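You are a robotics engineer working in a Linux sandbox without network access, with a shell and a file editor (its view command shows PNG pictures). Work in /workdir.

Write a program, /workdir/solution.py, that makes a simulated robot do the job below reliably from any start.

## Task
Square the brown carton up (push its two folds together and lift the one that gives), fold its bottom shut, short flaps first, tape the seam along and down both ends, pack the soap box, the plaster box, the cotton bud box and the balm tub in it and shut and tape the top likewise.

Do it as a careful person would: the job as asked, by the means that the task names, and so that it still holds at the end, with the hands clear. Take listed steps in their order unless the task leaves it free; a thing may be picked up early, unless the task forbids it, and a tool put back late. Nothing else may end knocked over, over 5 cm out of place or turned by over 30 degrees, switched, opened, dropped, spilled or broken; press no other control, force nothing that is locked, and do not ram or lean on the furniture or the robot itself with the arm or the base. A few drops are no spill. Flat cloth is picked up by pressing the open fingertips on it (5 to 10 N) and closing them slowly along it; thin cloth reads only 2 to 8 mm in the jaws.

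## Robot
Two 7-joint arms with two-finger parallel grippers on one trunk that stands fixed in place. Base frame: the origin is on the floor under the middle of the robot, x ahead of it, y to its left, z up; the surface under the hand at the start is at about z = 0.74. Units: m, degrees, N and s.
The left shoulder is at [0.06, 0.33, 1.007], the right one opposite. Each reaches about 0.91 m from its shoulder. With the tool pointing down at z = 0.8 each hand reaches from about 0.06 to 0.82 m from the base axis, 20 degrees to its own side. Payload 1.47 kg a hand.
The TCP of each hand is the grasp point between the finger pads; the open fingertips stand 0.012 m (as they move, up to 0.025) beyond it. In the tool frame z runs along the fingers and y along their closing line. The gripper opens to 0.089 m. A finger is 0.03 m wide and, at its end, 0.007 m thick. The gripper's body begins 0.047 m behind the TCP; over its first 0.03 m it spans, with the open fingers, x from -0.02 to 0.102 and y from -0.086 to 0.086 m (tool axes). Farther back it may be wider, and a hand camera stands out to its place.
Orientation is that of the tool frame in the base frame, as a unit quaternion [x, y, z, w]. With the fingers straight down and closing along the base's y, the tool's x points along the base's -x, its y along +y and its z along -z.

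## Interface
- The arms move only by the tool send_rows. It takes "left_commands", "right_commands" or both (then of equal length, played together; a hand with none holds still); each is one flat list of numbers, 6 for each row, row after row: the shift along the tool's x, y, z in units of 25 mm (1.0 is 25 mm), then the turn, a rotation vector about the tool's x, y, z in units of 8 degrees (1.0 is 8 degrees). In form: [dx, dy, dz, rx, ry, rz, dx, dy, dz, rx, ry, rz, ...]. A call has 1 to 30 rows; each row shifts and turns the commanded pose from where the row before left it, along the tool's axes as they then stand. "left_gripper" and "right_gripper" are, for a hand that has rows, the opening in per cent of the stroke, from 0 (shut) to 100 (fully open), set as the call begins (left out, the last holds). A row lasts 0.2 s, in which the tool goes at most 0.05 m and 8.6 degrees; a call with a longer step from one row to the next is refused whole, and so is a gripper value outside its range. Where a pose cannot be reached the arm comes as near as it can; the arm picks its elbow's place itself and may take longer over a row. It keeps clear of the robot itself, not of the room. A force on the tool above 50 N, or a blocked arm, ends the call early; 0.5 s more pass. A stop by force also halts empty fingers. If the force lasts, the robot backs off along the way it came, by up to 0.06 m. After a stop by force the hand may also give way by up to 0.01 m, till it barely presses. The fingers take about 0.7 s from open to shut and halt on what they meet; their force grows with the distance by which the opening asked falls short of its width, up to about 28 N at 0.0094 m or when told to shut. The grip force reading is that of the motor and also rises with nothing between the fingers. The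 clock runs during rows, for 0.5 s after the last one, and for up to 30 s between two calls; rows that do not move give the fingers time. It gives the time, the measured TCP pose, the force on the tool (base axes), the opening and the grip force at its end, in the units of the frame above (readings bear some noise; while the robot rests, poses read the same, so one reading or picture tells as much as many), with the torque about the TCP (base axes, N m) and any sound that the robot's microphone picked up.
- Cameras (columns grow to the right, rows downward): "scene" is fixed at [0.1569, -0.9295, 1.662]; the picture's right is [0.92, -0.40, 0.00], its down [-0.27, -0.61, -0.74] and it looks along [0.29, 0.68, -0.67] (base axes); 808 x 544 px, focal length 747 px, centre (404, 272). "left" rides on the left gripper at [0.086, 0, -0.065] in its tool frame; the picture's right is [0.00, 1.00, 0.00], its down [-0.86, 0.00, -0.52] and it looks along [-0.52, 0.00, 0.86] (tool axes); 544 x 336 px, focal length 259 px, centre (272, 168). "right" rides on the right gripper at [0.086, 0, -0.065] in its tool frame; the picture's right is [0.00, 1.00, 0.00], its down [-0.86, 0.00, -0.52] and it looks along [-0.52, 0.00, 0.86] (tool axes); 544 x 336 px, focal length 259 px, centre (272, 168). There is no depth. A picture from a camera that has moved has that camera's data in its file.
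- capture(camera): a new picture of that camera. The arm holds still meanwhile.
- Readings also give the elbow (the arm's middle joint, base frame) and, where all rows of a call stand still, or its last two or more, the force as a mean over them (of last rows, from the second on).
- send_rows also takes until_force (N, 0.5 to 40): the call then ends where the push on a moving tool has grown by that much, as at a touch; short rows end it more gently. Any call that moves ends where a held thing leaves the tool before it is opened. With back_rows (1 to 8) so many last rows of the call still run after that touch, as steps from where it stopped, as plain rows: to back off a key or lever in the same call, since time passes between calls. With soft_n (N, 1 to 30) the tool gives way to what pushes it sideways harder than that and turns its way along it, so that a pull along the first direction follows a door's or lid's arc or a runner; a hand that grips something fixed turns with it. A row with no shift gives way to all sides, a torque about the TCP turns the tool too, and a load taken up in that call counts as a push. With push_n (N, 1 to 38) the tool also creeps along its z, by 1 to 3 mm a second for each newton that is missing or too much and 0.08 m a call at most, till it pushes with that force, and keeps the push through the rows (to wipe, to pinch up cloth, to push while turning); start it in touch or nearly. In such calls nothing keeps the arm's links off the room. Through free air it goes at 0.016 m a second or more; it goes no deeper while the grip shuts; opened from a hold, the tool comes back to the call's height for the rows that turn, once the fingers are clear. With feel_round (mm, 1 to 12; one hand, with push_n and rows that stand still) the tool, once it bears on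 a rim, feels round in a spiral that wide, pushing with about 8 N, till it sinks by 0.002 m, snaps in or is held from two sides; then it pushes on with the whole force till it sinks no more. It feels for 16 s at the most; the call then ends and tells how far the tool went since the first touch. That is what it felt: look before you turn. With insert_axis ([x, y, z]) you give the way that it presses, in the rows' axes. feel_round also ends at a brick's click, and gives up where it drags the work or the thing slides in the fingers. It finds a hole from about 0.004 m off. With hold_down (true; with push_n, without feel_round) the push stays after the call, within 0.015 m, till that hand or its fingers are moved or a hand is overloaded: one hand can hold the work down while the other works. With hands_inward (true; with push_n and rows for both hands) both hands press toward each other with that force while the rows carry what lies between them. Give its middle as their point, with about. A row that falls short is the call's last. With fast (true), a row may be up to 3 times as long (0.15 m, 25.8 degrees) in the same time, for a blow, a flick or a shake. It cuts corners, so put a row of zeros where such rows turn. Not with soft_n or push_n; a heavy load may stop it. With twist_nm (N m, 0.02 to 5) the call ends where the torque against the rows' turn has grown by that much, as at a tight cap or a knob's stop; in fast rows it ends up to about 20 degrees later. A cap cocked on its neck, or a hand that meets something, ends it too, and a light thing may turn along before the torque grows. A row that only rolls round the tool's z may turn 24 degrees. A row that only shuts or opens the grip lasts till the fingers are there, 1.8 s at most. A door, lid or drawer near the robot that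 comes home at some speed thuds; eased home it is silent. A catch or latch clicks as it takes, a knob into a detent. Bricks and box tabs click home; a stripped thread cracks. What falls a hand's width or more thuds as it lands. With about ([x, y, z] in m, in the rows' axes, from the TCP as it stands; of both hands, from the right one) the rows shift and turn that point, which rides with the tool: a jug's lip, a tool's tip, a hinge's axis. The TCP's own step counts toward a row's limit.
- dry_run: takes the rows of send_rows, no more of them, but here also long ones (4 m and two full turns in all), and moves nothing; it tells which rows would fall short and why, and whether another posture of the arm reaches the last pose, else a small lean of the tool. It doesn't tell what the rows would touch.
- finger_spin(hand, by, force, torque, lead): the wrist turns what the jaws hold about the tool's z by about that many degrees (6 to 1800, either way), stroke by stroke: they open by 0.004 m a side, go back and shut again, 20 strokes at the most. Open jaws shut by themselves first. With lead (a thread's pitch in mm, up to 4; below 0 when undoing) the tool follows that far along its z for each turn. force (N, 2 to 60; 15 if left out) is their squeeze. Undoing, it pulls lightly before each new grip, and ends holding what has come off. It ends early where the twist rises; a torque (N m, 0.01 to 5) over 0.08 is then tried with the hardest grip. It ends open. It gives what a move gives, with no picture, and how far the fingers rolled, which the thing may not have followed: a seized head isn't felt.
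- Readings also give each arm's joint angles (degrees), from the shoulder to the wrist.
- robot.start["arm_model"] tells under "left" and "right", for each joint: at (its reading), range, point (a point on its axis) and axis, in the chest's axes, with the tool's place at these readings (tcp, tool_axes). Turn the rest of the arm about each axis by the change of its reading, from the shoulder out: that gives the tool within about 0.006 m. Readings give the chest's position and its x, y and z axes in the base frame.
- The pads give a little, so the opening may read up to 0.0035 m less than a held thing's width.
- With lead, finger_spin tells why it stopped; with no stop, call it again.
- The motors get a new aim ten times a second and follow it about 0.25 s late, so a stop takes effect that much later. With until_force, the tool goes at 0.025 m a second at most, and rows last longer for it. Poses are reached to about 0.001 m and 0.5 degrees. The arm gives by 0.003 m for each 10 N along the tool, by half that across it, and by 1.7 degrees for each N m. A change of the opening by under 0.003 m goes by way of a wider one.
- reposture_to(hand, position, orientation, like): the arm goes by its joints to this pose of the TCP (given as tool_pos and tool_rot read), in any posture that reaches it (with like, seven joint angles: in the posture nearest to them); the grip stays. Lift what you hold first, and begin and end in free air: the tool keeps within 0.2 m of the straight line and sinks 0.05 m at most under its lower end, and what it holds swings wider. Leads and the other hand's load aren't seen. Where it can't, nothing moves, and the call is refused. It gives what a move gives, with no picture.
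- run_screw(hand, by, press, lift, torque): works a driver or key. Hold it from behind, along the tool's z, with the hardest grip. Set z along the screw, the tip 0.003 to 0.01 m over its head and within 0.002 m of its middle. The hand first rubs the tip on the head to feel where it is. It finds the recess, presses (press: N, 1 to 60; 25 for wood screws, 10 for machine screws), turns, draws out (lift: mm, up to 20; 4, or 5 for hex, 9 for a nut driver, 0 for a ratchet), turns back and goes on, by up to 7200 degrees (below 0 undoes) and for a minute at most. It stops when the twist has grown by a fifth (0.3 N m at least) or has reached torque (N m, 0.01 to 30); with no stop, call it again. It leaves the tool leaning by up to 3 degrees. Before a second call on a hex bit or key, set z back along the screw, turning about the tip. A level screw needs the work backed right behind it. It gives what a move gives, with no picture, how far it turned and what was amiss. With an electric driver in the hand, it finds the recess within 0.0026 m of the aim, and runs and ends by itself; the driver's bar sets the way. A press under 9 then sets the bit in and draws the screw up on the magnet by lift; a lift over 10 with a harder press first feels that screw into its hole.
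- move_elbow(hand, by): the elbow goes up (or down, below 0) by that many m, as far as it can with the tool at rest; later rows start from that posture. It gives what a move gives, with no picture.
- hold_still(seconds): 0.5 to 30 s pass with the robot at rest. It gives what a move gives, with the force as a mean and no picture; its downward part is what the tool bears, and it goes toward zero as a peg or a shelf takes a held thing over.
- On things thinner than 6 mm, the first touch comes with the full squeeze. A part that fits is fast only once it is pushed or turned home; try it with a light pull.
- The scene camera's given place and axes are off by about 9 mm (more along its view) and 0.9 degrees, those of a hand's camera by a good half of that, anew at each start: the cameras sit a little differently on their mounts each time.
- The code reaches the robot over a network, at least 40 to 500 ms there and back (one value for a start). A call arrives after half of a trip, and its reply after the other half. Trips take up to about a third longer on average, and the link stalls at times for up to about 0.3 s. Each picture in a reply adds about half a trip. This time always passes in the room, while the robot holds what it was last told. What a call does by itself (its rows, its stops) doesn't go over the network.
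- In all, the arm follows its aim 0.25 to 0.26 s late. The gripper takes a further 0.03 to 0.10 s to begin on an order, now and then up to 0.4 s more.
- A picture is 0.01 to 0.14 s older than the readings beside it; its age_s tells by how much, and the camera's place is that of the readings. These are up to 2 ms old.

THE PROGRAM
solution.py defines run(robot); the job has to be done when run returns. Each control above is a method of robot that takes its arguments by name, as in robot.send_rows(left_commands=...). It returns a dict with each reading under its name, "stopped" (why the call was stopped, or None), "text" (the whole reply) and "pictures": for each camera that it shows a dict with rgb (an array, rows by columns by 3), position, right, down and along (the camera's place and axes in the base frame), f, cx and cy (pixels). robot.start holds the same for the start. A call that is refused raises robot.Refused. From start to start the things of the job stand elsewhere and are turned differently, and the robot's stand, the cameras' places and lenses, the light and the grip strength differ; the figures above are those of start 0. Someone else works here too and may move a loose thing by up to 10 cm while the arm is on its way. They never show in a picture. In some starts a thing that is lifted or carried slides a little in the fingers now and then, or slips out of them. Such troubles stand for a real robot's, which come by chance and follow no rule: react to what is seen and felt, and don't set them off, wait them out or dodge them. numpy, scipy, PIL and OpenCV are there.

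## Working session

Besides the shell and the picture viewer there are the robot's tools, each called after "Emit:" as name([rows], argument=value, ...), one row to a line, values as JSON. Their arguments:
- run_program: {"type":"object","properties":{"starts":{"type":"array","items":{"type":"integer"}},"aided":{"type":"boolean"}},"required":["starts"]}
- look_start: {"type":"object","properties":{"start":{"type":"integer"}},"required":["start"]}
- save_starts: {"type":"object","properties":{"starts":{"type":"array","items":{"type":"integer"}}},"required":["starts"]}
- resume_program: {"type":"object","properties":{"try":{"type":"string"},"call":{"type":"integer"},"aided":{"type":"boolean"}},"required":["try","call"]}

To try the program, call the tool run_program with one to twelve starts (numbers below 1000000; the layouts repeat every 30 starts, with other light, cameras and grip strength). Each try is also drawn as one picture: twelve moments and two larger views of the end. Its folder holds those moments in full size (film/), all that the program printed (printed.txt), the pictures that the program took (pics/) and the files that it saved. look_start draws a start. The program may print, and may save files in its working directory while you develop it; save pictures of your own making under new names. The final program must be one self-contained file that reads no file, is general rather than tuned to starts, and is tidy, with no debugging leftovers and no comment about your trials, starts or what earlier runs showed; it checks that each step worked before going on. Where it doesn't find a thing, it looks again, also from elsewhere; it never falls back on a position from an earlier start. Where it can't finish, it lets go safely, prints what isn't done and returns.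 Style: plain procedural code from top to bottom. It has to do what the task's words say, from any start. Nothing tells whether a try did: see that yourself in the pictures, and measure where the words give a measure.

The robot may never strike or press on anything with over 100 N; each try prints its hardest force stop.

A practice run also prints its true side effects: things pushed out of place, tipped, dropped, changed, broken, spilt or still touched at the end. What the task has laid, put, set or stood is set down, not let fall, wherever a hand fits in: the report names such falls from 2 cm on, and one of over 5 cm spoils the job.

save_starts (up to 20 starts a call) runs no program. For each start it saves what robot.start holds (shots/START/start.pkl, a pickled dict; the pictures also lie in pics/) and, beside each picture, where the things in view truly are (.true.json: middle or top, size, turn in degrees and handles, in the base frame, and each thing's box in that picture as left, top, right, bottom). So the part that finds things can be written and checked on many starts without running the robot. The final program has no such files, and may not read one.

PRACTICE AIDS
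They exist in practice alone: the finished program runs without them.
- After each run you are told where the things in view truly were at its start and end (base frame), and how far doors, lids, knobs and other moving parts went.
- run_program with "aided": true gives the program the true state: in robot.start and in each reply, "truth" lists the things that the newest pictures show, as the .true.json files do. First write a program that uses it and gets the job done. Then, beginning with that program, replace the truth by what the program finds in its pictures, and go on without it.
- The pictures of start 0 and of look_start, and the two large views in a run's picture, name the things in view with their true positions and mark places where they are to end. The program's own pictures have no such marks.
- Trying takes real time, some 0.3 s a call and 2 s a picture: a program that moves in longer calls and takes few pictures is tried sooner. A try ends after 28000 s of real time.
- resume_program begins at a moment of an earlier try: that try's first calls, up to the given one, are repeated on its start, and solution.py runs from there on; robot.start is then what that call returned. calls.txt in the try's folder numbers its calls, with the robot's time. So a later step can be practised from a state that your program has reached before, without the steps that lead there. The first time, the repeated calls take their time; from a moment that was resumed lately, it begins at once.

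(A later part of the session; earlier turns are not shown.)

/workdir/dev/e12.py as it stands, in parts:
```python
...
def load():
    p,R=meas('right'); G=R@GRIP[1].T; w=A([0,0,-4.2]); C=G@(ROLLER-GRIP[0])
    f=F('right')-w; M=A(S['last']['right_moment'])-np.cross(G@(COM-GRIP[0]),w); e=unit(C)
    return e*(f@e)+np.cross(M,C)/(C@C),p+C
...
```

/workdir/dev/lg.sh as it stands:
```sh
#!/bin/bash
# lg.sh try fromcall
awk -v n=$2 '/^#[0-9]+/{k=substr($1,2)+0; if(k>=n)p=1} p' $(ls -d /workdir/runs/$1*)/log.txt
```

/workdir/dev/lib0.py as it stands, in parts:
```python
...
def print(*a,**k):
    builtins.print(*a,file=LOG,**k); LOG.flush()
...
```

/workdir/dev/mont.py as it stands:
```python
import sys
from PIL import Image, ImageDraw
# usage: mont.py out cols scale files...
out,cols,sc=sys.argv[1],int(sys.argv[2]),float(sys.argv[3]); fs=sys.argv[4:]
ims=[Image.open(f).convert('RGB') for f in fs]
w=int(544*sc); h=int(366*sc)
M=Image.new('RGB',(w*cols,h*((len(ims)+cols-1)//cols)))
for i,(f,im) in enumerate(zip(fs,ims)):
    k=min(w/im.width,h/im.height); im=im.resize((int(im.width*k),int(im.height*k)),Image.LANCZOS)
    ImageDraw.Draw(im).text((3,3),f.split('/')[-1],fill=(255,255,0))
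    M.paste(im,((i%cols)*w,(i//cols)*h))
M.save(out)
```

View /workdir/tmp/m.png

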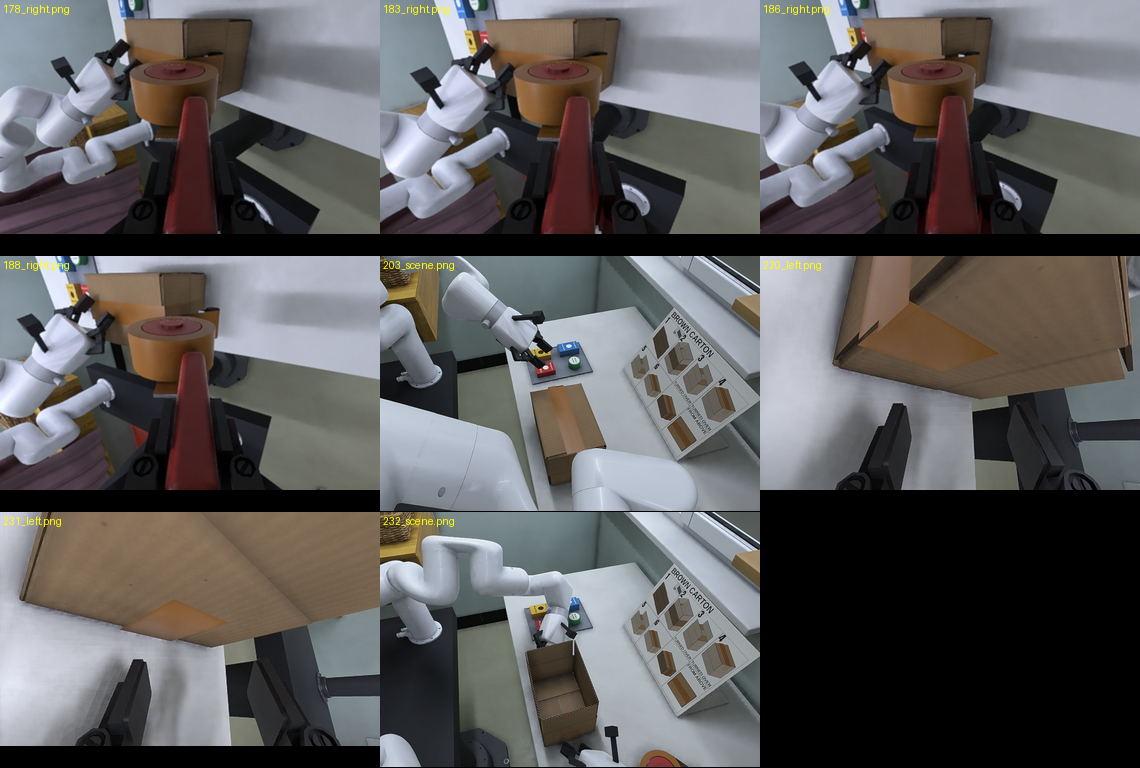

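```bash
cd /workdir; ls runs/045_start5/pics runs/045_start5 runs/045_start5/film; python dev/mont.py tmp/m.png 2 1.3 runs/045_start5/pics/{188_right,220_left,231_left}.png runs/045_start5/pics/186_right.png; cat dev/proxy.py; cat dev/kin.py | head -120
```

```text
runs/045_start5:
calls.txt
film
film.png
log.txt
pics
printed.txt
rec.pkl
solution.py

runs/045_start5/film:
00_288s.png
01_304s.png
02_304s.png
03_321s.png
04_339s.png
05_343s.png
06_343s.png
07_363s.png
08_384s.png
09_400s.png
10_400s.png
11_401s.png

runs/045_start5/pics:
178_right.json
178_right.png
183_right.json
183_right.png
186_right.json
186_right.png
188_right.json
188_right.png
203_scene.json
203_scene.png
220_left.json
220_left.png
231_left.json
231_left.png
232_scene.json
232_scene.png

# ---- practice-only wrapper: records replies, replays them when resuming ----
import pickle as _pk, builtins as _bi, traceback as _tb
class _Proxy:
    def __init__(s,robot,src,n):
        s.r=robot; s.Refused=robot.Refused; s.n=n; s.i=0; s.f=open('rec.pkl','wb'); s.old=[]
        if src:
            with open(src,'rb') as f:
                try:
                    while True: s.old.append(_pk.load(f))
                except EOFError: pass
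            s.start=s.old.pop(0)
        else: s.start=robot.start
        _pk.dump(s.start,s.f); s.warned=0
    def __getattr__(s,name):
        def call(**kw):
            s.i+=1; globals()['CALL']=s.i
            if s.i<=s.n:
                nm,k,rep=s.old[s.i-1]
                same=nm==name and k.keys()==kw.keys() and all((np.shape(k[a])==np.shape(kw[a]) and np.allclose(k[a],kw[a],atol=0.04)) if not isinstance(k[a],str) else k[a]==kw[a] for a in k)
                if not same and s.warned<3: s.warned+=1; _bi.print('REPLAY MISMATCH at call',s.i,nm,name)
                kw=k; name_=nm
            else:
                name_=name
                try: rep=getattr(s.r,name)(**kw)
                except s.Refused as e: rep=('refused',str(e))
            _pk.dump((name_,kw,rep),s.f); s.f.flush()
            if isinstance(rep,tuple): raise s.Refused(rep[1])
            return rep
        return call
_run=run
def run(robot):
    try: _run(_Proxy(robot,_SRC,_N))
    except Exception: _bi.print(_tb.format_exc()[-900:])
import numpy as np, pickle, cv2
from scipy.spatial.transform import Rotation as Rot
from PIL import Image
np.set_printoptions(precision=3, suppress=True, linewidth=170)
A=np.array
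_d=pickle.load(open('/workdir/shots/0/start.pkl','rb')); AM=_d['arm_model']; CH=A([0,0,1.007])
def rotm(ax,a):
    x,y,z=ax; K=A([[0,-z,y],[z,0,-x],[-y,x,0]]); return np.eye(3)+np.sin(a)*K+(1-np.cos(a))*K@K
def fk(h,q,full=False):
    m=AM[h]; R=np.eye(3); t=np.zeros(3); P=[];Ax=[];Fr=[]
    for i in range(7):
        ax=A(m['axis'][i]); ax=ax/np.linalg.norm(ax); p=A(m['point'][i])+CH
        P.append(R@p+t); Ax.append(R@ax)
        Ri=rotm(ax,np.radians(q[i]-m['at'][i])); t=t+R@(p-Ri@p); R=R@Ri; Fr.append((R,t))
    tcp=R@(A(m['tcp'])+CH)+t; Rt=R@A(m['tool_axes']).T
    return (tcp,Rt,A(P),A(Ax)) if full else (tcp,Rt)
LIM=A(AM['left']['range'])
def ik(h,pose,q,it=60,null=0.0,qn=None):
    q=A(q,float)
    for k in range(it):
        p,R,P,Ax=fk(h,q,True)
        e=np.r_[pose[0]-p,0.3*Rot.from_matrix(pose[1]@R.T).as_rotvec()]
        if np.linalg.norm(e)<2e-4 and (k>8 or not null): break
        J=np.vstack([np.cross(Ax,p-P).T,0.3*Ax.T])
        Jp=J.T@np.linalg.inv(J@J.T+1e-4*np.eye(6)); dq=Jp@e
        if null and k<8:
            mid=LIM.mean(1) if qn is None else qn; u=(q-mid)/(LIM[:,1]-LIM[:,0])*2
            dq+=(np.eye(7)-Jp@J)@(-null*u**3)
        dq*=min(1,0.3/np.abs(dq).max()); q=np.clip(q+np.degrees(dq),LIM[:,0]+3,LIM[:,1]-3)
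    return q,np.linalg.norm(e)
def sols(h,pose,n=30,seed=0):
    rs=np.random.RandomState(seed); out=[]
    for i in range(n):
        q0=A([rs.uniform(-30,60),rs.uniform(-30,50),rs.uniform(-40,40),rs.uniform(50,140),rs.uniform(-170,170),rs.uniform(-60,150),rs.uniform(-170,170)])
        q,e=ik(h,pose,q0,100,0.3)
        if e<1e-3: out.append(q)
    return out
def box_pts(lo,hi,s=0.012):
    g=[np.linspace(a,b,max(2,int(np.ceil((b-a)/s))+1)) for a,b in zip(lo,hi)]
    X=np.stack(np.meshgrid(*g,indexing='ij'),-1).reshape(-1,3)
    return X[((X==A(lo))|(X==A(hi))).any(1)]
def tipz(w): return float(np.interp(w,[0,.0127,.036,.0623,.089],[.0243,.0251,.0246,.0208,.0123]))
def hand_boxes(w):
    t=tipz(w); B=[]
    for s in (-1,1):
        a,b=sorted((s*w/2,s*(w/2+.007))); B.append(('tip',[-.015,a,t-.045],[.015,b,t]))
        a,b=sorted((s*w/2,s*(w/2+.0125))); B.append(('finger',[-.009,a,t-.052],[.009,b,t-.012]))
        a,b=sorted((s*(w/2+.002),s*(w/2+.03))); B.append(('knuckle',[-.008,a,-.047-w*.1],[.008,b,t-.054]))
        k=.052+w/.089*.034; a,b=sorted((s*.03,s*k)); B.append(('knuckle',[-.007,a,-.047-w*.4],[.007,b,-.042-w*.12]))
    B+=[('body',[-.025,-.051,-.08],[.025,.051,-.047]),('body',[-.033,-.051,-.125],[.033,.051,-.08]),('body',[-.038,-.045,-.18],[.038,.045,-.125]),
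        ('box',[-.06,-.018,-.127],[-.03,.018,-.086]),('cam',[.077,-.014,-.104],[.114,.014,-.068]),('cam',[.035,-.006,-.135],[.08,.006,-.098])]
    return B
def hand_pts(pose,w):
    B=hand_boxes(w); P=[box_pts(lo,hi) for _,lo,hi in B]
    return np.vstack(P)@pose[1].T+pose[0], sum([[b[0]]*len(p) for b,p in zip(B,P)],[])
def arm_spheres(h,q):
    p,R,P,Ax=fk(h,q,True); S=[]
    def seg(a,b,r0,r1,n=5):
        for t in np.linspace(0,1,n): S.append(np.r_[a+(b-a)*t,r0+(r1-r0)*t])
    seg(P[0]-[0,0,.25],P[0],.063,.065); seg(P[0],P[2],.068,.058); seg(P[2],P[3],.06,.065,2)
    d=Ax[4]*np.sign(Ax[4]@(P[4]-P[3])); k=P[4]-d*0.3425
    seg(P[3],k+d*.09,.062,.055,4); seg(k+d*.09,P[4],.052,.052,7)
    w=P[6]-R[:,2]*0.097; seg(P[4],w,.052,.045,3); seg(w,P[6],.045,.04,4)
    return A(S)
def box_dist(X,c,R,half):
    L=np.abs((X-c)@R)-half; return np.linalg.norm(np.maximum(L,0),axis=1)+np.minimum(L.max(1),0)
# ---- drawing: items are ('box',c,R,half,colour) or ('sph',c,r,colour)
def hand_items(pose,w,col=(200,200,210)):
    return [('box',pose[0]+pose[1]@((A(lo)+hi)/2),pose[1],(A(hi)-lo)/2,col if n=='body' else (60,60,60)) for n,lo,hi in hand_boxes(w)]
def arm_items(h,q,w):
    col=(200,210,240) if h=='left' else (240,210,200)
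    return [('sph',s[:3],s[3],col) for s in arm_spheres(h,q)]+hand_items(fk(h,q),w,col)
def gun_items(c,R):
    it=[('box',c+R@[-.094,-.019,0],R,A([.06,.01,.015]),(200,40,40))]
    for (x,y,r,col) in ((.0345,.008,.0545,(200,130,40)),(.1415,-.0505,.012,(30,30,30))):
        for a in (0,30,60):
            it.append(('box',c+R@[x,y,0],R@rotm([0,0,1],np.radians(a)),A([r*.966,r*.26,.026]),col)); it.append(('box',c+R@[x,y,0],R@rotm([0,0,1],np.radians(a+90)),A([r*.966,r*.26,.026]),col))
    it.append(('box',c+R@[.126,-.029,0],R@rotm([0,0,1],.8),A([.006,.001,.026]),(250,250,250))); return it
def render(items,view,up,centre,span,W=520):
    v=A(view,float); v/=np.linalg.norm(v); r=np.cross(v,up); r/=np.linalg.norm(r); d=np.cross(v,r); M=np.c_[r,d,v]; k=W/span
    Z=np.full((W,W),9.); I=np.full((W,W,3),255,np.uint8); U,V=np.meshgrid((np.arange(W)-W/2)/k,(np.arange(W)-W/2)/k)
    for it in items:
        c=(it[1]-centre)@M; rad=it[2] if it[0]=='sph' else np.linalg.norm(it[3])
        sl=(slice(max(0,int((c[1]-rad)*k+W/2)),max(0,int((c[1]+rad)*k+W/2)+1)),slice(max(0,int((c[0]-rad)*k+W/2)),max(0,int((c[0]+rad)*k+W/2)+1)))
        u=U[sl]-c[0]; w=V[sl]-c[1]
        if u.size==0: continue
        if it[0]=='sph':
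            s=rad**2-u*u-w*w; hit=s>0; z=-np.sqrt(np.maximum(s,0)); sh=.5+.5*(-z/rad)
        else:
            Rb=M.T@it[2]; o=u[...,None]*Rb[0]+w[...,None]*Rb[1]; dr=Rb[2]+1e-9
            t1=(-it[3]-o)/dr; t2=(it[3]-o)/dr; tn=np.minimum(t1,t2); z=tn.max(-1); hit=z<np.maximum(t1,t2).min(-1)
            sh=(.55+.45*np.abs(A([.3,.5,.81])@Rb))[tn.argmax(-1)]
        z=z+c[2]; m=hit&(z<Z[sl]); Z[sl][m]=z[m]; I[sl][m]=(sh[m][:,None]*A(it[-1])).astype(np.uint8)
    return I
def views(items,centre,span=0.9,W=420):
    return np.hstack([render(items,v,u,A(centre),span,W) for v,u in (([0,0,-1],[1,0,0]),([-1,0,-.02],[0,0,1]),([0,1,-.02],[0,0,1]),([-1,.5,-.7],[0,0,1]))])
def tool(z,x):
    z=A(z,float); z/=np.linalg.norm(z); x=A(x,float); x-=z*(x@z); x/=np.linalg.norm(x); return np.c_[x,np.cross(z,x),z]
def RZ(d): return rotm([0,0,1],np.radians(d))
def RY(d): return rotm([0,1,0],np.radians(d))
def RX(d): return rotm([1,0,0],np.radians(d))
DOWN=np.diag([-1.,1,-1])
def sd(d): return np.sin(np.radians(d))
def cd(d): return np.cos(np.radians(d))
def track(h,q,path,sub=2):
    q=A(q,float); out=[]; p0,R0=fk(h,q)
    for p1,R1 in path:
        rv=Rot.from_matrix(R0.T@R1).as_rotvec(); n=int(max(sub,np.linalg.norm(p1-p0)/.02,np.linalg.norm(rv)/.07))
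        for k in range(1,n+1):
            p=p0+(p1-p0)*k/n; R=R0@Rot.from_rotvec(rv*k/n).as_matrix()
            for it in range(2):
                pp,RR,P,Ax=fk(h,q,True); e=np.r_[p-pp,Rot.from_matrix(R@RR.T).as_rotvec()]
                J=np.vstack([np.cross(Ax,pp-P).T,Ax.T]); q=q+np.degrees(J.T@np.linalg.solve(J@J.T+1e-4*np.eye(6),e))
        p0,R0=p1,R1; out.append(q)
    return out
def elbow(h,q): return fk(h,q,True)[2][3]
def smin(h,q):
    p,R,P,Ax=fk(h,q,True); w=p-R[:,2]*.27
    return np.linalg.svd(np.vstack([np.cross(Ax,w-P).T,.3*Ax.T]),compute_uv=False)[-1]
def ikup(h,pose,q):
```

View /workdir/tmp/m.png

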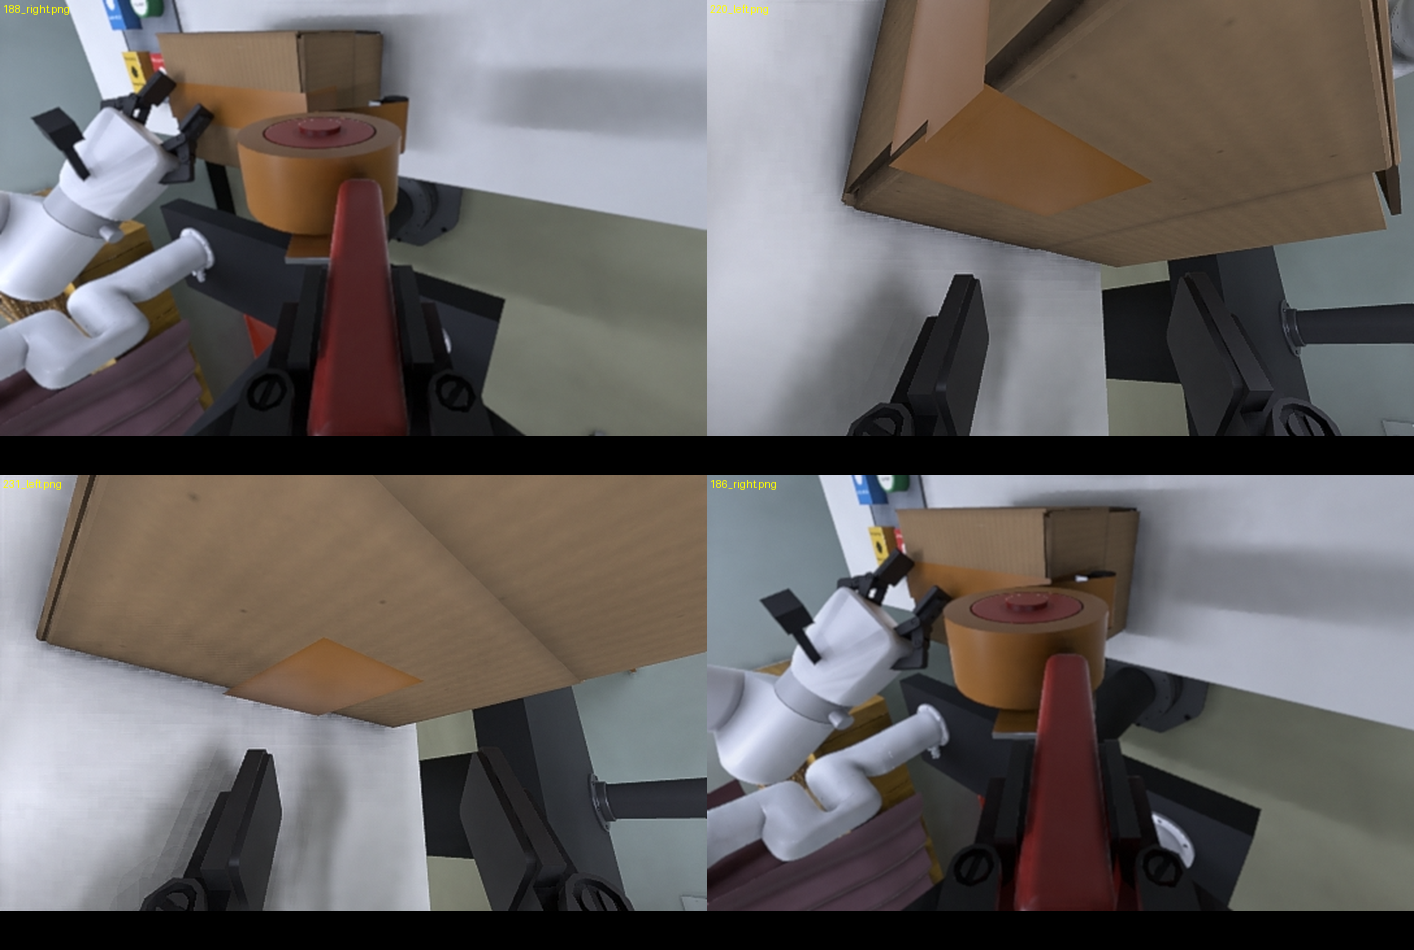

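```bash
cd /workdir; python -c "
from PIL import Image
o=Image.new('RGB',(1400,1000))
for i,n in enumerate(('178','183','186','188')):
    im=Image.open('runs/045_start5/pics/%s_right.png'%n).crop((180,10,355,135)).resize((700,500),Image.LANCZOS); o.paste(im,(i%2*700,i//2*500))
o.save('tmp/m.png')
o=Image.new('RGB',(1400,1000))
for i,n in enumerate(('07_363s','08_384s','09_400s','04_339s')):
    im=Image.open('runs/045_start5/film/%s.png'%n); print(im.size); o.paste(im.resize((700,500)),(i%2*700,i//2*500))
o.save('tmp/m2.png')
"; dev/lg.sh 045 128 | cut -c1-190 | head -60
```

```text
(640, 400)
(640, 400)
(640, 400)
(640, 400)
#131 left holds t=290 L[515,-70,943] e[2,-1,9] F[-2,3,12] R[504,-424,1110] e[1,0,3] F[0,1,2] C[0.435,-0.127,0.866] y-91 t90 G[0.508,-0.319,1.054] y88 t90 bb:90 fb:90 lb:90 rb:90 W87.4 
      box 513,-131,866 u [0.05 1.   0.  ] w [ 1.   -0.09  0.  ] a [ 0.  0. -1.]
#132 end b38 s108 h10 v-0 |f|4.9 phi79 fv0.2 w21.9 FL -2,2,12 C[0.435,-0.127,0.866] y-91 
#133 end b38 s112 h10 v-0 |f|4.9 phi81 fv0.1 w21.9 FL -2,2,11 C[0.436,-0.127,0.866] y-91 
#134 end b38 s123 h0 v-1 |f|1.3 phi180 fv0.0 w21.9 FL -1,1,12 C[0.436,-0.127,0.866] y-91 
#135 past b38 s126 h-11 v0 |f|0.2 phi106 fv0.1 w21.9 FL -1,2,11 C[0.436,-0.127,0.866] y-91 
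#136 seek b38 s124 h-9 v0 |f|2.7 phi165 fv0.1 w21.9 FL -1,2,12 C[0.436,-0.127,0.866] y-91 
#137 seek b38 s122 h-6 v1 |f|3.6 phi183 fv-0.1 w21.9 FL -1,1,11 C[0.436,-0.127,0.866] y-91 
   (#138 : rip )
#138 seek b38 s121 h-6 v0 |f|4.3 phi181 fv0.1 w22.1 FL -2,1,11 C[0.436,-0.127,0.866] y-91 
   (#139 : rip )
#139 wall b38 s120 h-17 v-0 |f|4.5 phi177 fv0.2 w22.1 FL -1,1,11 C[0.436,-0.127,0.866] y-91 
#140 wall b38 s120 h-29 v1 |f|4.9 phi173 fv-0.1 w22.1 FL -1,1,11 C[0.436,-0.127,0.866] y-91 
   (#141 : rip )
#141 wall b38 s118 h-42 v0 |f|4.7 phi180 fv0.3 w22.7 FL -1,2,11 C[0.436,-0.127,0.866] y-91 
#142 wall b38 s118 h-53 v1 |f|5.6 phi170 fv0.1 w22.7 FL -0,2,11 C[0.436,-0.127,0.866] y-91 
#143  tau 91 inplane -2.5 tcp in gun -119,-18,0 F [-0.1, -5.1, -2.8] M [-1.42, 0.08, -0.08] w22.7 g28 G 507,-327,991 88.0 90 
      qL [28.2, 11.7, 8.1, 120.7, -88.2, 5.3, 90.8] qR [-16.1, 9.4, -20.0, 99.8, 43.9, 100.5, -36.9]
#144 cut b42 s117 h-51 v-1 |f|4.4 phi178 fv-0.0 w23.4 FL 1,1,10 C[0.436,-0.127,0.866] y-91 
   (#145 : snap )
#145 cut b46 s116 h-49 v-0 |f|4.4 phi172 fv0.1 w23.9 FL 1,1,10 C[0.437,-0.127,0.866] y-91 
#146 cut b50 s115 h-47 v0 |f|5.0 phi169 fv-0.1 w24.0 FL -0,2,10 C[0.437,-0.127,0.866] y-91 
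#147 cut b54 s115 h-45 v0 |f|6.0 phi155 fv0.3 w24.0 FL -1,2,10 C[0.437,-0.127,0.866] y-91 
#147  tau 91 inplane -4.9 tcp in gun -119,-18,1 F [-2.0, -6.6, -2.3] M [-1.38, 0.05, -0.13] w24.0 g28 G 509,-290,1014 88.0 90 
#149  b54 s118 h-47 v0 |f|4.1 phi161 fv0.7 w23.6 FL -1,3,11 C[0.437,-0.127,0.866] y-91 
#155 left off t=321 L[489,31,1016] e[2,-1,2] F[0,0,1] R[503,-433,1139] e[0,1,-0] F[-0,1,-5] C[0.435,-0.127,0.866] y-91 t90 G[0.506,-0.36,1.043] y88 t90 bb:90 bt:1 fb:90 lb:90 rb:90 W87.4 
      box 512,-131,866 u [0.04 1.   0.  ] w [ 1.   -0.08  0.  ] a [ 0.  0. -1.]
#157  tau 91 inplane -1.3 tcp in gun -120,-19,0 F [-1.0, -0.1, -3.6] M [-0.08, 0.29, -0.02] w22.0 g27 G 736,-413,895 7.0 61 
#158 nose tau 91 inplane -1.4 tcp in gun -119,-19,0 F [-0.3, -0.1, -4.0] M [-0.13, 0.29, -0.03] w22.0 g27 G 735,-413,882 7.0 61 
#159 lay tau 61 inplane -1.4 tcp in gun -119,-19,9 F [-0.9, 0.5, -2.6] M [-0.11, 0.04, 0.0] w22.0 g16 G 695,-420,856 7.0 40 
#160 lay tau 31 inplane -1.2 tcp in gun -112,-19,16 F [0.4, -1.0, -1.9] M [-0.13, 0.04, 0.01] w22.0 g13 G 665,-423,816 8.0 20 
#161 lay tau 5 inplane -1.1 tcp in gun -106,-19,20 F [0.6, 0.5, -0.5] M [-0.13, -0.22, 0.02] w22.0 g13 G 651,-425,775 8.0 3 
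#163 down tau 1 inplane -0.9 tcp in gun -104,-19,20 F [0.4, -0.1, -1.9] M [-0.05, 0.01, 0.03] w22.0 g14 G 650,-425,769 8.0 0 
#165 free tau 0 inplane -0.9 tcp in gun -104,-21,167 F [-0.5, -0.3, -0.7] M [0.01, -0.02, 0.0] w53.6 g0 G 650,-425,769 8.0 0 
      qL [42.1, 6.5, -29.3, 118.9, 64.4, 63.2, -114.3] qR [-1.2, 8.6, -14.0, 111.9, 2.2, 59.5, -24.1]
      qL [42.1, 6.5, -29.3, 118.9, 64.4, 63.2, -114.3] qR [-13.0, 5.2, -9.1, 117.5, 48.9, 84.6, -127.6]
      qL [100.5, 47.7, -84.0, 141.1, 130.7, 77.7, -175.0] qR [-106.1, 65.6, 83.5, 149.7, -3.1, 17.0, -139.0]
#174 beside t=365 L[516,20,866] e[-1,0,-1] F[-0,-0,1] R[506,-281,865] e[0,1,-2] F[0,0,-1] C[0.435,-0.127,0.866] y-91 t90 bb:90 bt:1 fb:90 lb:90 rb:90 W87.4 
      box 512,-131,866 u [0.04 1.   0.  ] w [ 1.   -0.08  0.  ] a [ 0.  0. -1.]
#175 press t=366 L[515,8,866] e[-1,6,-1] F[-0,8,-1] R[508,-270,867] e[2,-6,0] F[0,-7,-0] C[0.436,-0.127,0.867] y-90 t90 bb:90 bt:1 fb:90 lb:90 rb:90 W87.4 
      box 513,-131,867 u [ 0.03  1.   -0.01] w [ 1.   -0.07  0.  ] a [ 0.   -0.01 -1.  ]
#176 lift t=368 L[515,8,904] e[-0,6,-2] F[0,9,-1] R[508,-269,906] e[2,-6,1] F[-1,-8,-0] C[0.436,-0.127,0.906] y-90 t90 bb:90 bt:1 fb:90 lb:90 rb:90 W87.4 
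      box 513,-130,906 u [ 0.02  1.   -0.02] w [ 1.   -0.07  0.  ] a [ 0.   -0.02 -1.  ]
#177 turn t=372 L[501,3,906] e[0,5,-0] F[-2,9,1] R[501,-274,905] e[0,-6,-1] F[0,-9,-1] C[0.502,-0.134,0.981] y-90 t179 bb:90 bt:1 fb:90 lb:90 rb:90 W87.4 
      box 502,-135,904 u [-0.01  1.    0.  ] w [ 0.   -0.04 -1.  ] a [-1.   -0.01  0.  ]
      qL [61.4, 54.1, -66.9, 98.7, 94.3, 117.6, -87.6] qR [-62.1, 51.1, 61.0, 100.3, 11.0, 86.6, -68.6]
#179 set t=376 L[502,4,820] e[2,6,1] F[-2,10,1] R[503,-273,820] e[2,-6,1] F[2,-9,4] C[0.503,-0.133,0.897] y-90 t179 G[0.65,-0.425,0.769] y8 t0 bb:90 bt:1 fb:90 lb:90 rb:90 W87.4 
      box 503,-134,820 u [-0.01  1.   -0.01] w [ 0.   -0.05 -1.  ] a [-1.   -0.01  0.  ]
   (stop: stopped in row 3 (right hand): the held thing left the tool; the commanded pose is now the measured one )
#181 free t=379 L[500,30,819] e[-1,-1,-0] F[-1,0,0] R[501,-301,818] e[-0,-0,-1] F[0,-1,0] C[0.501,-0.132,0.895] y-89 t180 G[0.65,-0.425,0.769] y8 t0 bb:90 bt:1 fb:90 lb:90 rb:90 W87.4 
      box 501,-135,818 u [-0.02  1.   -0.02] w [ 0.   -0.07 -1.  ] a [-1.   -0.02  0.  ]
      qL [104.2, 60.7, -79.1, 145.5, 145.1, 82.0, -171.3] qR [-102.3, 70.0, 74.9, 146.3, -7.9, 18.7, -143.8]
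#185 beside t=385 L[498,15,820] e[0,-0,1] F[-1,1,-0] R[502,-286,820] e[-1,-1,1] F[-1,-0,0] C[0.501,-0.132,0.895] y-89 t180 bb:90 bt:1 fb:90 lb:90 rb:90 W87.4 
      box 501,-135,818 u [-0.02  1.   -0.02] w [ 0.   -0.07 -1.  ] a [-1.   -0.02  0.  ]
#186 press t=387 L[499,4,819] e[1,7,0] F[2,8,2] R[504,-274,818] e[1,-6,-1] F[-2,-8,1] C[0.503,-0.132,0.896] y-89 t180 bb:90 bt:1 fb:90 lb:90 rb:90 W87.4 
      box 503,-134,819 u [-0.01  1.   -0.02] w [ 0.   -0.06 -1.  ] a [-1.   -0.01  0.  ]
#187 lift t=389 L[498,5,906] e[1,7,0] F[0,10,0] R[502,-272,905] e[-1,-5,-0] F[-2,-11,-2] C[0.502,-0.131,0.982] y-90 t180 bb:90 fb:90 lb:90 rb:90 W87.4 
      box 502,-134,906 u [ 0.    1.   -0.02] w [ 0.   -0.06 -1.  ] a [-1.  0.  0.]
#188 turn t=394 L[496,4,905] e[3,6,-1] F[2,11,-2] R[493,-273,905] e[0,-5,-1] F[-2,-11,1] C[0.572,-0.132,0.903] y-91 t90 bb:90 bt:1 fb:90 lb:90 rb:90 W87.5 
      box 496,-134,903 u [-0.01  1.   -0.01] w [-1.   -0.05  0.  ] a [0.   0.01 1.  ]
```

View /workdir/tmp/m.png

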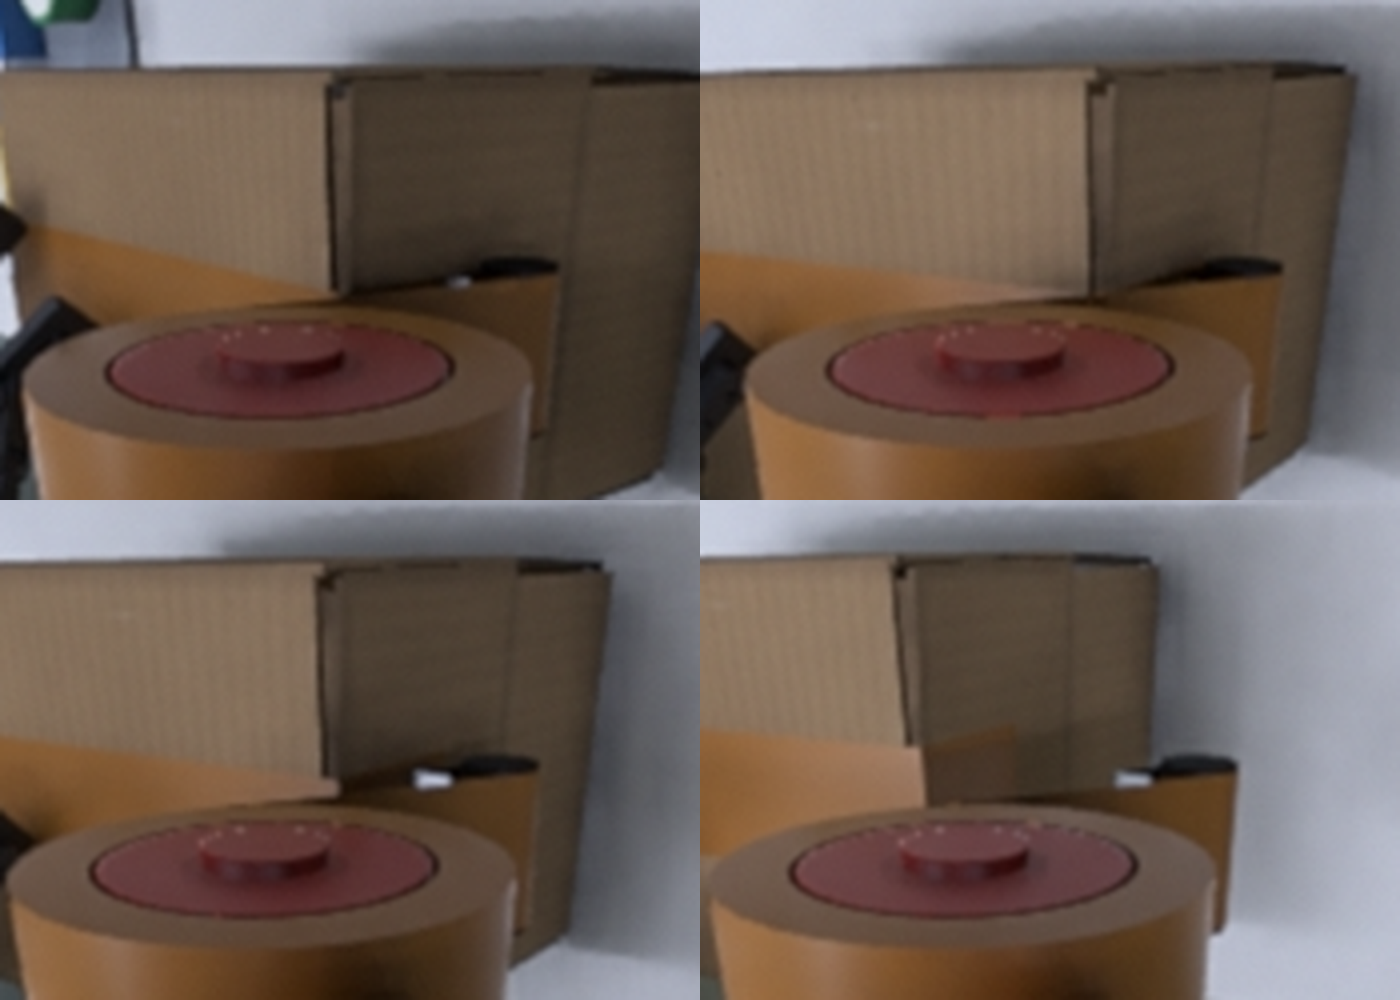

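View /workdir/tmp/m2.png

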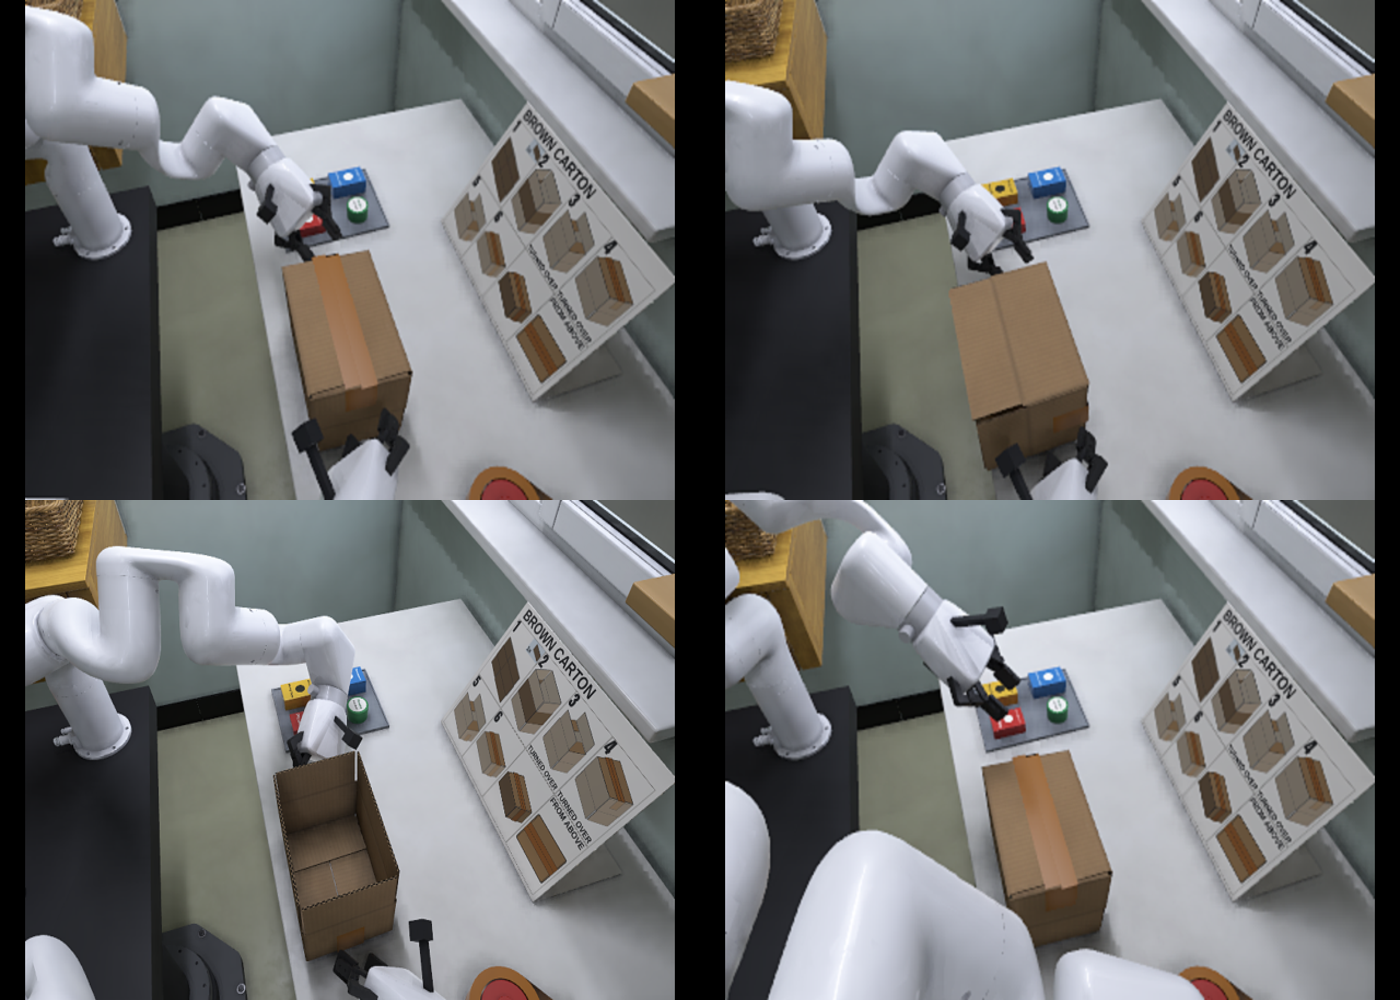

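```bash
cd /workdir
ls -l --time-style=full-iso runs | tail -12 | cut -c30-; tail -5 runs/038_start5/calls.txt; cat runs/038_start5/printed.txt | tail -5; dev/lg.sh 038 70 | cut -c1-220 | head -30
python - <<'E'
import json,glob,numpy as np
for s in range(30):
    f=glob.glob(f'shots/{s}/pics/*scene.true.json')[0]; T=json.load(open(f))
    T=T if isinstance(T,list) else T.get('things',T)
    o=[]
    for t in T:
        if t['name'] in('brown carton','red tape gun') or 'box' in t['name'] or 'tub' in t['name'] or 'tray' in t['name']:
            o.append('%s %s y%s'%(t['name'].split()[-2][:4]+t['name'].split()[-1][:3],','.join('%.0f'%(1000*x) for x in t.get('centre',t.get('top'))),t.get('yaw')))
    print(s,' | '.join(sorted(o)))
E
python dev/mont.py tmp/m.png 5 0.36 $(for s in 0 1 2 3 4 6 7 8 9 10 11 12 13 14 15 16 17 18 19 20; do ls shots/$s/pics/*scene.png; done)
```

```text
 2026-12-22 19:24:25.393117851 +0000 034_start5
 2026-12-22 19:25:30.481114928 +0000 035_start5
 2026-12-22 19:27:05.721110651 +0000 036_start5
 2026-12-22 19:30:56.537100285 +0000 037_start5
 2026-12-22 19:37:23.293082916 +0000 038_start5
 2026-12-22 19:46:57.229057141 +0000 039_start5
 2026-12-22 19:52:28.241042276 +0000 040_start5
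 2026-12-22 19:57:52.353027721 +0000 041_start5
 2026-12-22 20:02:48.897014403 +0000 042_start5
 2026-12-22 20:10:59.920992352 +0000 043_start5
 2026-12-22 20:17:23.884975108 +0000 044_start5
 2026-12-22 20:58:16.112864982 +0000 045_start5
135 300.7 s send_rows
136 302.3 s send_rows
137 303.8 s send_rows
138 305.4 s send_rows
139 305.7 s capture
#71 at roller 789,-452,771 F [-0.2, -0.4, -0.5] M [0.0, -0.02, 0.0] g 0.0 FL 2,1,12 slip -0,-1,-2 C[0.478,-0.07,0.866] y-88 t9  
#72 shut roller 790,-452,772 F [-1.7, 0.6, 2.8] M [0.14, -0.18, -0.01] g 21.9 FL 1,2,12 slip -1,-2,-2 C[0.478,-0.07,0.866] y-88 t9  
#73 lift roller 804,-452,842 F [-0.2, -0.1, -3.1] M [-0.13, 0.17, 0.01] g 23.0 FL 1,2,12 slip 1,-2,-23 C[0.478,-0.07,0.866] y-88 t9  
#73  t=190 R[598,-449,845] e[0,-1,-0] F[-0,-0,-3] C[0.478,-0.07,0.866] y-88 t90 G[0.658,-0.423,0.818] y8 t20 bb:90 bt:-1 fb:90 ft:2 lb:90 rb:90 W89.3 
#74 lift roller 845,-445,904 F [0.2, 0.8, -2.2] M [-0.11, 0.08, 0.0] g 22.8 FL 1,2,11 slip -5,-1,-44 C[0.477,-0.07,0.866] y-88 t9  
#74  t=193 R[639,-443,908] e[1,0,1] F[0,1,-2] C[0.477,-0.07,0.866] y-88 t90 G[0.693,-0.417,0.86] y8 t42 bb:90 bt:-1 fb:90 ft:2 lb:90 rb:90 W89.3 
#75 lift roller 844,-445,932 F [-0.7, -0.3, -4.0] M [-0.1, 0.3, 0.01] g 22.1 FL 0,2,11 slip -6,-1,-45 C[0.477,-0.07,0.866] y-88 t9  
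#75  t=195 R[638,-443,937] e[-0,0,-1] F[-1,-0,-4] C[0.477,-0.07,0.866] y-88 t90 G[0.691,-0.417,0.887] y8 t44 bb:90 bt:-1 fb:90 ft:2 lb:90 rb:90 W89.3 
#78 lift t=199 R[582,-451,1102] e[-2,-0,-1] F[0,0,-4] C[0.478,-0.07,0.866] y-88 t90 G[0.635,-0.426,1.053] y8 t44 bb:90 bt:-1 fb:90 ft:2 lb:90 rb:90 W89.3 
#78  roller 788,-453,1097 F [0.1, 0.3, -3.9] M [-0.16, 0.26, 0.02] g 22.0 FL 1,2,11 slip -5,-2,-45 C[0.478,-0.07,0.866] y-88 t9  taken
grip 44 [-0.0748 -0.0168 -0.004 ]
[  25.1683  -25.0706  -15.7953  132.6748  -28.4654   28.1901 -153.8752] 6.167389119052729e-05
      qL [15.8, 15.8, 9.2, 108.4, 41.1, 46.7, 88.5] qR [12.4, -24.2, -4.5, 133.4, -17.8, 26.1, -161.5]
#81  roller 557,-246,918 F [-0.4, -0.8, -4.0] M [0.1, 0.02, -0.01] g 22.5 FL 1,2,12 slip 0,1,-1 C[0.477,-0.07,0.866] y-88 t9  
#83 near roller 556,-202,868 F [-0.1, 0.3, -4.6] M [0.11, -0.02, -0.01] g 22.7 FL 0,1,12 slip 0,0,-0 C[0.477,-0.07,0.866] y-88 t9  
      qL [15.8, 15.8, 9.2, 108.4, 41.1, 46.7, 88.5] qR [8.4, -20.7, 3.6, 137.9, -25.1, 19.3, -149.1]
#86 s-0.125 roller 556,-194,869 F [0.3, -0.7, -3.8] M [-0.03, -0.04, 0.0] g 22.4 FL 2,1,11 slip 0,1,-0 C[0.477,-0.07,0.866] y-88 t9  
#87 s-0.120 roller 556,-192,868 F [-0.5, -2.2, -4.1] M [-0.46, 0.01, 0.05] g 22.8 FL -0,1,11 slip -0,1,-0 C[0.477,-0.07,0.866] y-88 t9  
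   (#88 : rip )
#88 s-0.115 roller 555,-190,868 F [0.1, -3.0, -4.0] M [-0.81, -0.03, 0.09] g 22.5 FL 2,0,11 slip -0,2,-0 C[0.477,-0.07,0.866] y-88 t9  heard: rip
#89 s-0.110 roller 556,-188,867 F [1.0, -6.0, -3.8] M [-1.18, -0.07, 0.03] g 23.3 FL 1,2,11 slip 0,2,-0 C[0.477,-0.07,0.866] y-88 t9  
   (#91 : rip )
#91 h-0.035 roller 556,-188,881 F [-0.9, -6.5, -4.6] M [-1.09, -0.05, 0.05] g 23.3 FL 1,3,11 slip 0,2,-1 C[0.477,-0.07,0.866] y-88 t9  heard: rip
#92 h-0.020 roller 555,-188,898 F [0.5, -5.6, -3.9] M [-1.16, -0.03, 0.03] g 23.2 FL 0,3,12 slip -0,2,-1 C[0.477,-0.07,0.867] y-88 t9  
   (#93 : rip )
#93 h-0.005 roller 556,-187,912 F [-0.2, -5.4, -3.6] M [-1.14, -0.02, 0.06] g 23.2 FL 0,3,12 slip -1,3,0 C[0.477,-0.07,0.867] y-88 t9  heard: rip
#95 s-0.117 h0.002 roller 557,-189,920 F [-0.4, -2.7, -4.1] M [-0.56, 0.03, 0.01] g 22.6 FL 1,2,11 slip 3,1,-7 C[0.477,-0.07,0.866] y-88 t9  
#95  t=224 L[559,6,946] e[3,2,9] F[1,2,11] C[0.477,-0.07,0.866] y-88 t90 G[0.565,-0.233,1.061] y-48 t93 bb:90 fb:90 ft:2 lb:90 rb:90 W89.3 
   (#96 : rip )
#96 s-0.113 h0.008 roller 556,-182,928 F [1.1, -1.7, -1.1] M [-0.31, 0.06, 0.02] g 22.9 FL 0,3,12 slip 3,1,-7 C[0.477,-0.07,0.866] y-88 t9  heard: rip
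0 balmtub 496,215,762 y-90.0 | browcar 421,-5,742 y-90.0 | budbox 496,305,763 y-90.0 | plasbox 374,215,759 y-90.0 | soapbox 374,305,761 y-90.0
1 balmtub 442,373,762 y85.0 | browcar 371,-55,742 y-90.0 | budbox 433,283,763 y85.0 | plasbox 563,361,759 y85.0 | soapbox 554,271,761 y85.0
2 balmtub 383,421,762 y59.0 | browcar 421,-55,742 y-90.0 | budbox 337,344,763 y59.0 | plasbox 488,357,759 y59.0 | soapbox 441,280,761 y59.0
3 balmtub 542,257,762 y-95.0 | browcar 371,-55,742 y-90.0 | budbox 549,346,763 y-95.0 | plasbox 421,266,759 y-95.0 | soapbox 428,356,761 y-95.0
4 balmtub 642,169,762 y-91.0 | browcar 571,-55,742 y-90.0 | budbox 644,259,763 y-91.0 | plasbox 520,171,759 y-91.0 | soapbox 522,261,761 y-91.0
5 balmtub 646,215,762 y-90.0 | browcar 571,-5,742 y-90.0 | budbox 646,305,763 y-90.0 | plasbox 524,215,759 y-90.0 | soapbox 524,305,761 y-90.0
6 balmtub 546,165,762 y-90.0 | browcar 471,-55,742 y-90.0 | budbox 546,255,763 y-90.0 | plasbox 424,165,759 y-90.0 | soapbox 424,255,761 y-90.0
7 balmtub 596,165,762 y-90.0 | browcar 521,-55,742 y-90.0 | budbox 596,255,763 y-90.0 | plasbox 474,165,759 y-90.0 | soapbox 474,255,761 y-90.0
8 balmtub 496,165,762 y-90.0 | browcar 421,-55,742 y-90.0 | budbox 496,255,763 y-90.0 | plasbox 374,165,759 y-90.0 | soapbox 374,255,761 y-90.0
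9 balmtub 623,274,762 y-125.0 | browcar 521,-55,742 y-90.0 | budbox 675,347,763 y-125.0 | plasbox 524,345,759 y-125.0 | soapbox 576,418,761 y-125.0
10 balmtub 428,341,762 y-89.0 | browcar 371,-5,742 y-90.0 | budbox 426,431,763 y-89.0 | plasbox 306,339,759 y-89.0 | soapbox 304,429,761 y-89.0
11 balmtub 596,165,762 y-90.0 | browcar 521,-55,742 y-90.0 | budbox 596,255,763 y-90.0 | plasbox 474,165,759 y-90.0 | soapbox 474,255,761 y-90.0
12 balmtub 546,215,762 y-90.0 | browcar 471,-5,742 y-90.0 | budbox 546,305,763 y-90.0 | plasbox 424,215,759 y-90.0 | soapbox 424,305,761 y-90.0
13 balmtub 646,165,762 y-90.0 | browcar 571,-55,742 y-90.0 | budbox 646,255,763 y-90.0 | plasbox 524,165,759 y-90.0 | soapbox 524,255,761 y-90.0
14 balmtub 546,165,762 y-90.0 | browcar 471,-55,742 y-90.0 | budbox 546,255,763 y-90.0 | plasbox 424,165,759 y-90.0 | soapbox 424,255,761 y-90.0
15 balmtub 546,165,762 y-90.0 | browcar 471,-55,742 y-90.0 | budbox 546,255,763 y-90.0 | plasbox 424,165,759 y-90.0 | soapbox 424,255,761 y-90.0
16 balmtub 546,165,762 y-90.0 | browcar 471,-55,742 y-90.0 | budbox 546,255,763 y-90.0 | plasbox 424,165,759 y-90.0 | soapbox 424,255,761 y-90.0
17 balmtub 546,265,762 y-90.0 | browcar 471,45,742 y-90.0 | budbox 546,355,763 y-90.0 | plasbox 424,265,759 y-90.0 | soapbox 424,355,761 y-90.0
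18 balmtub 496,165,762 y-90.0 | browcar 421,-55,742 y-90.0 | budbox 496,255,763 y-90.0 | plasbox 374,165,759 y-90.0 | soapbox 374,255,761 y-90.0
19 balmtub 496,165,762 y-90.0 | browcar 421,-55,742 y-90.0 | budbox 496,255,763 y-90.0 | plasbox 374,165,759 y-90.0 | soapbox 374,255,761 y-90.0
20 balmtub 664,392,762 y3.0 | browcar 571,-55,742 y-90.0 | budbox 574,387,763 y3.0 | plasbox 671,271,759 y3.0 | soapbox 581,265,761 y3.0 | tapegun 581,-468,769 y6.0
21 balmtub 544,177,762 y-88.0 | browcar 471,-55,742 y-90.0 | budbox 540,266,763 y-88.0 | plasbox 422,172,759 y-88.0 | soapbox 418,262,761 y-88.0
22 balmtub 646,265,762 y-90.0 | browcar 571,45,742 y-90.0 | budbox 646,355,763 y-90.0 | plasbox 524,265,759 y-90.0 | soapbox 524,355,761 y-90.0
23 balmtub 616,414,762 y99.0 | browcar 568,-4,742 y-89.0 | budbox 631,325,763 y99.0 | plasbox 737,434,759 y99.0 | soapbox 751,345,761 y99.0
24 balmtub 562,345,762 y89.0 | browcar 471,-55,742 y-90.0 | budbox 560,255,763 y89.0 | plasbox 684,342,759 y89.0 | soapbox 682,253,761 y89.0
25 balmtub 373,345,762 y89.0 | browcar 471,-55,742 y-90.0 | budbox 372,255,763 y89.0 | plasbox 495,343,759 y89.0 | soapbox 494,253,761 y89.0
26 balmtub 429,280,762 y-98.0 | browcar 371,-55,742 y-90.0 | budbox 442,369,763 y-98.0 | plasbox 309,297,759 y-98.0 | soapbox 322,386,761 y-98.0
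27 balmtub 401,463,762 y69.0 | budbox 368,379,763 y69.0 | plasbox 514,420,759 y69.0 | soapbox 482,336,761 y69.0
28 balmtub 440,468,762 y68.0 | browcar 421,-5,742 y-90.0 | budbox 406,384,763 y68.0 | plasbox 553,423,759 y68.0 | soapbox 520,339,761 y68.0
29 balmtub 464,411,762 y82.0 | browcar 521,-5,742 y-90.0 | budbox 452,322,763 y82.0 | plasbox 585,394,759 y82.0 | soapbox 573,305,761 y82.0
```

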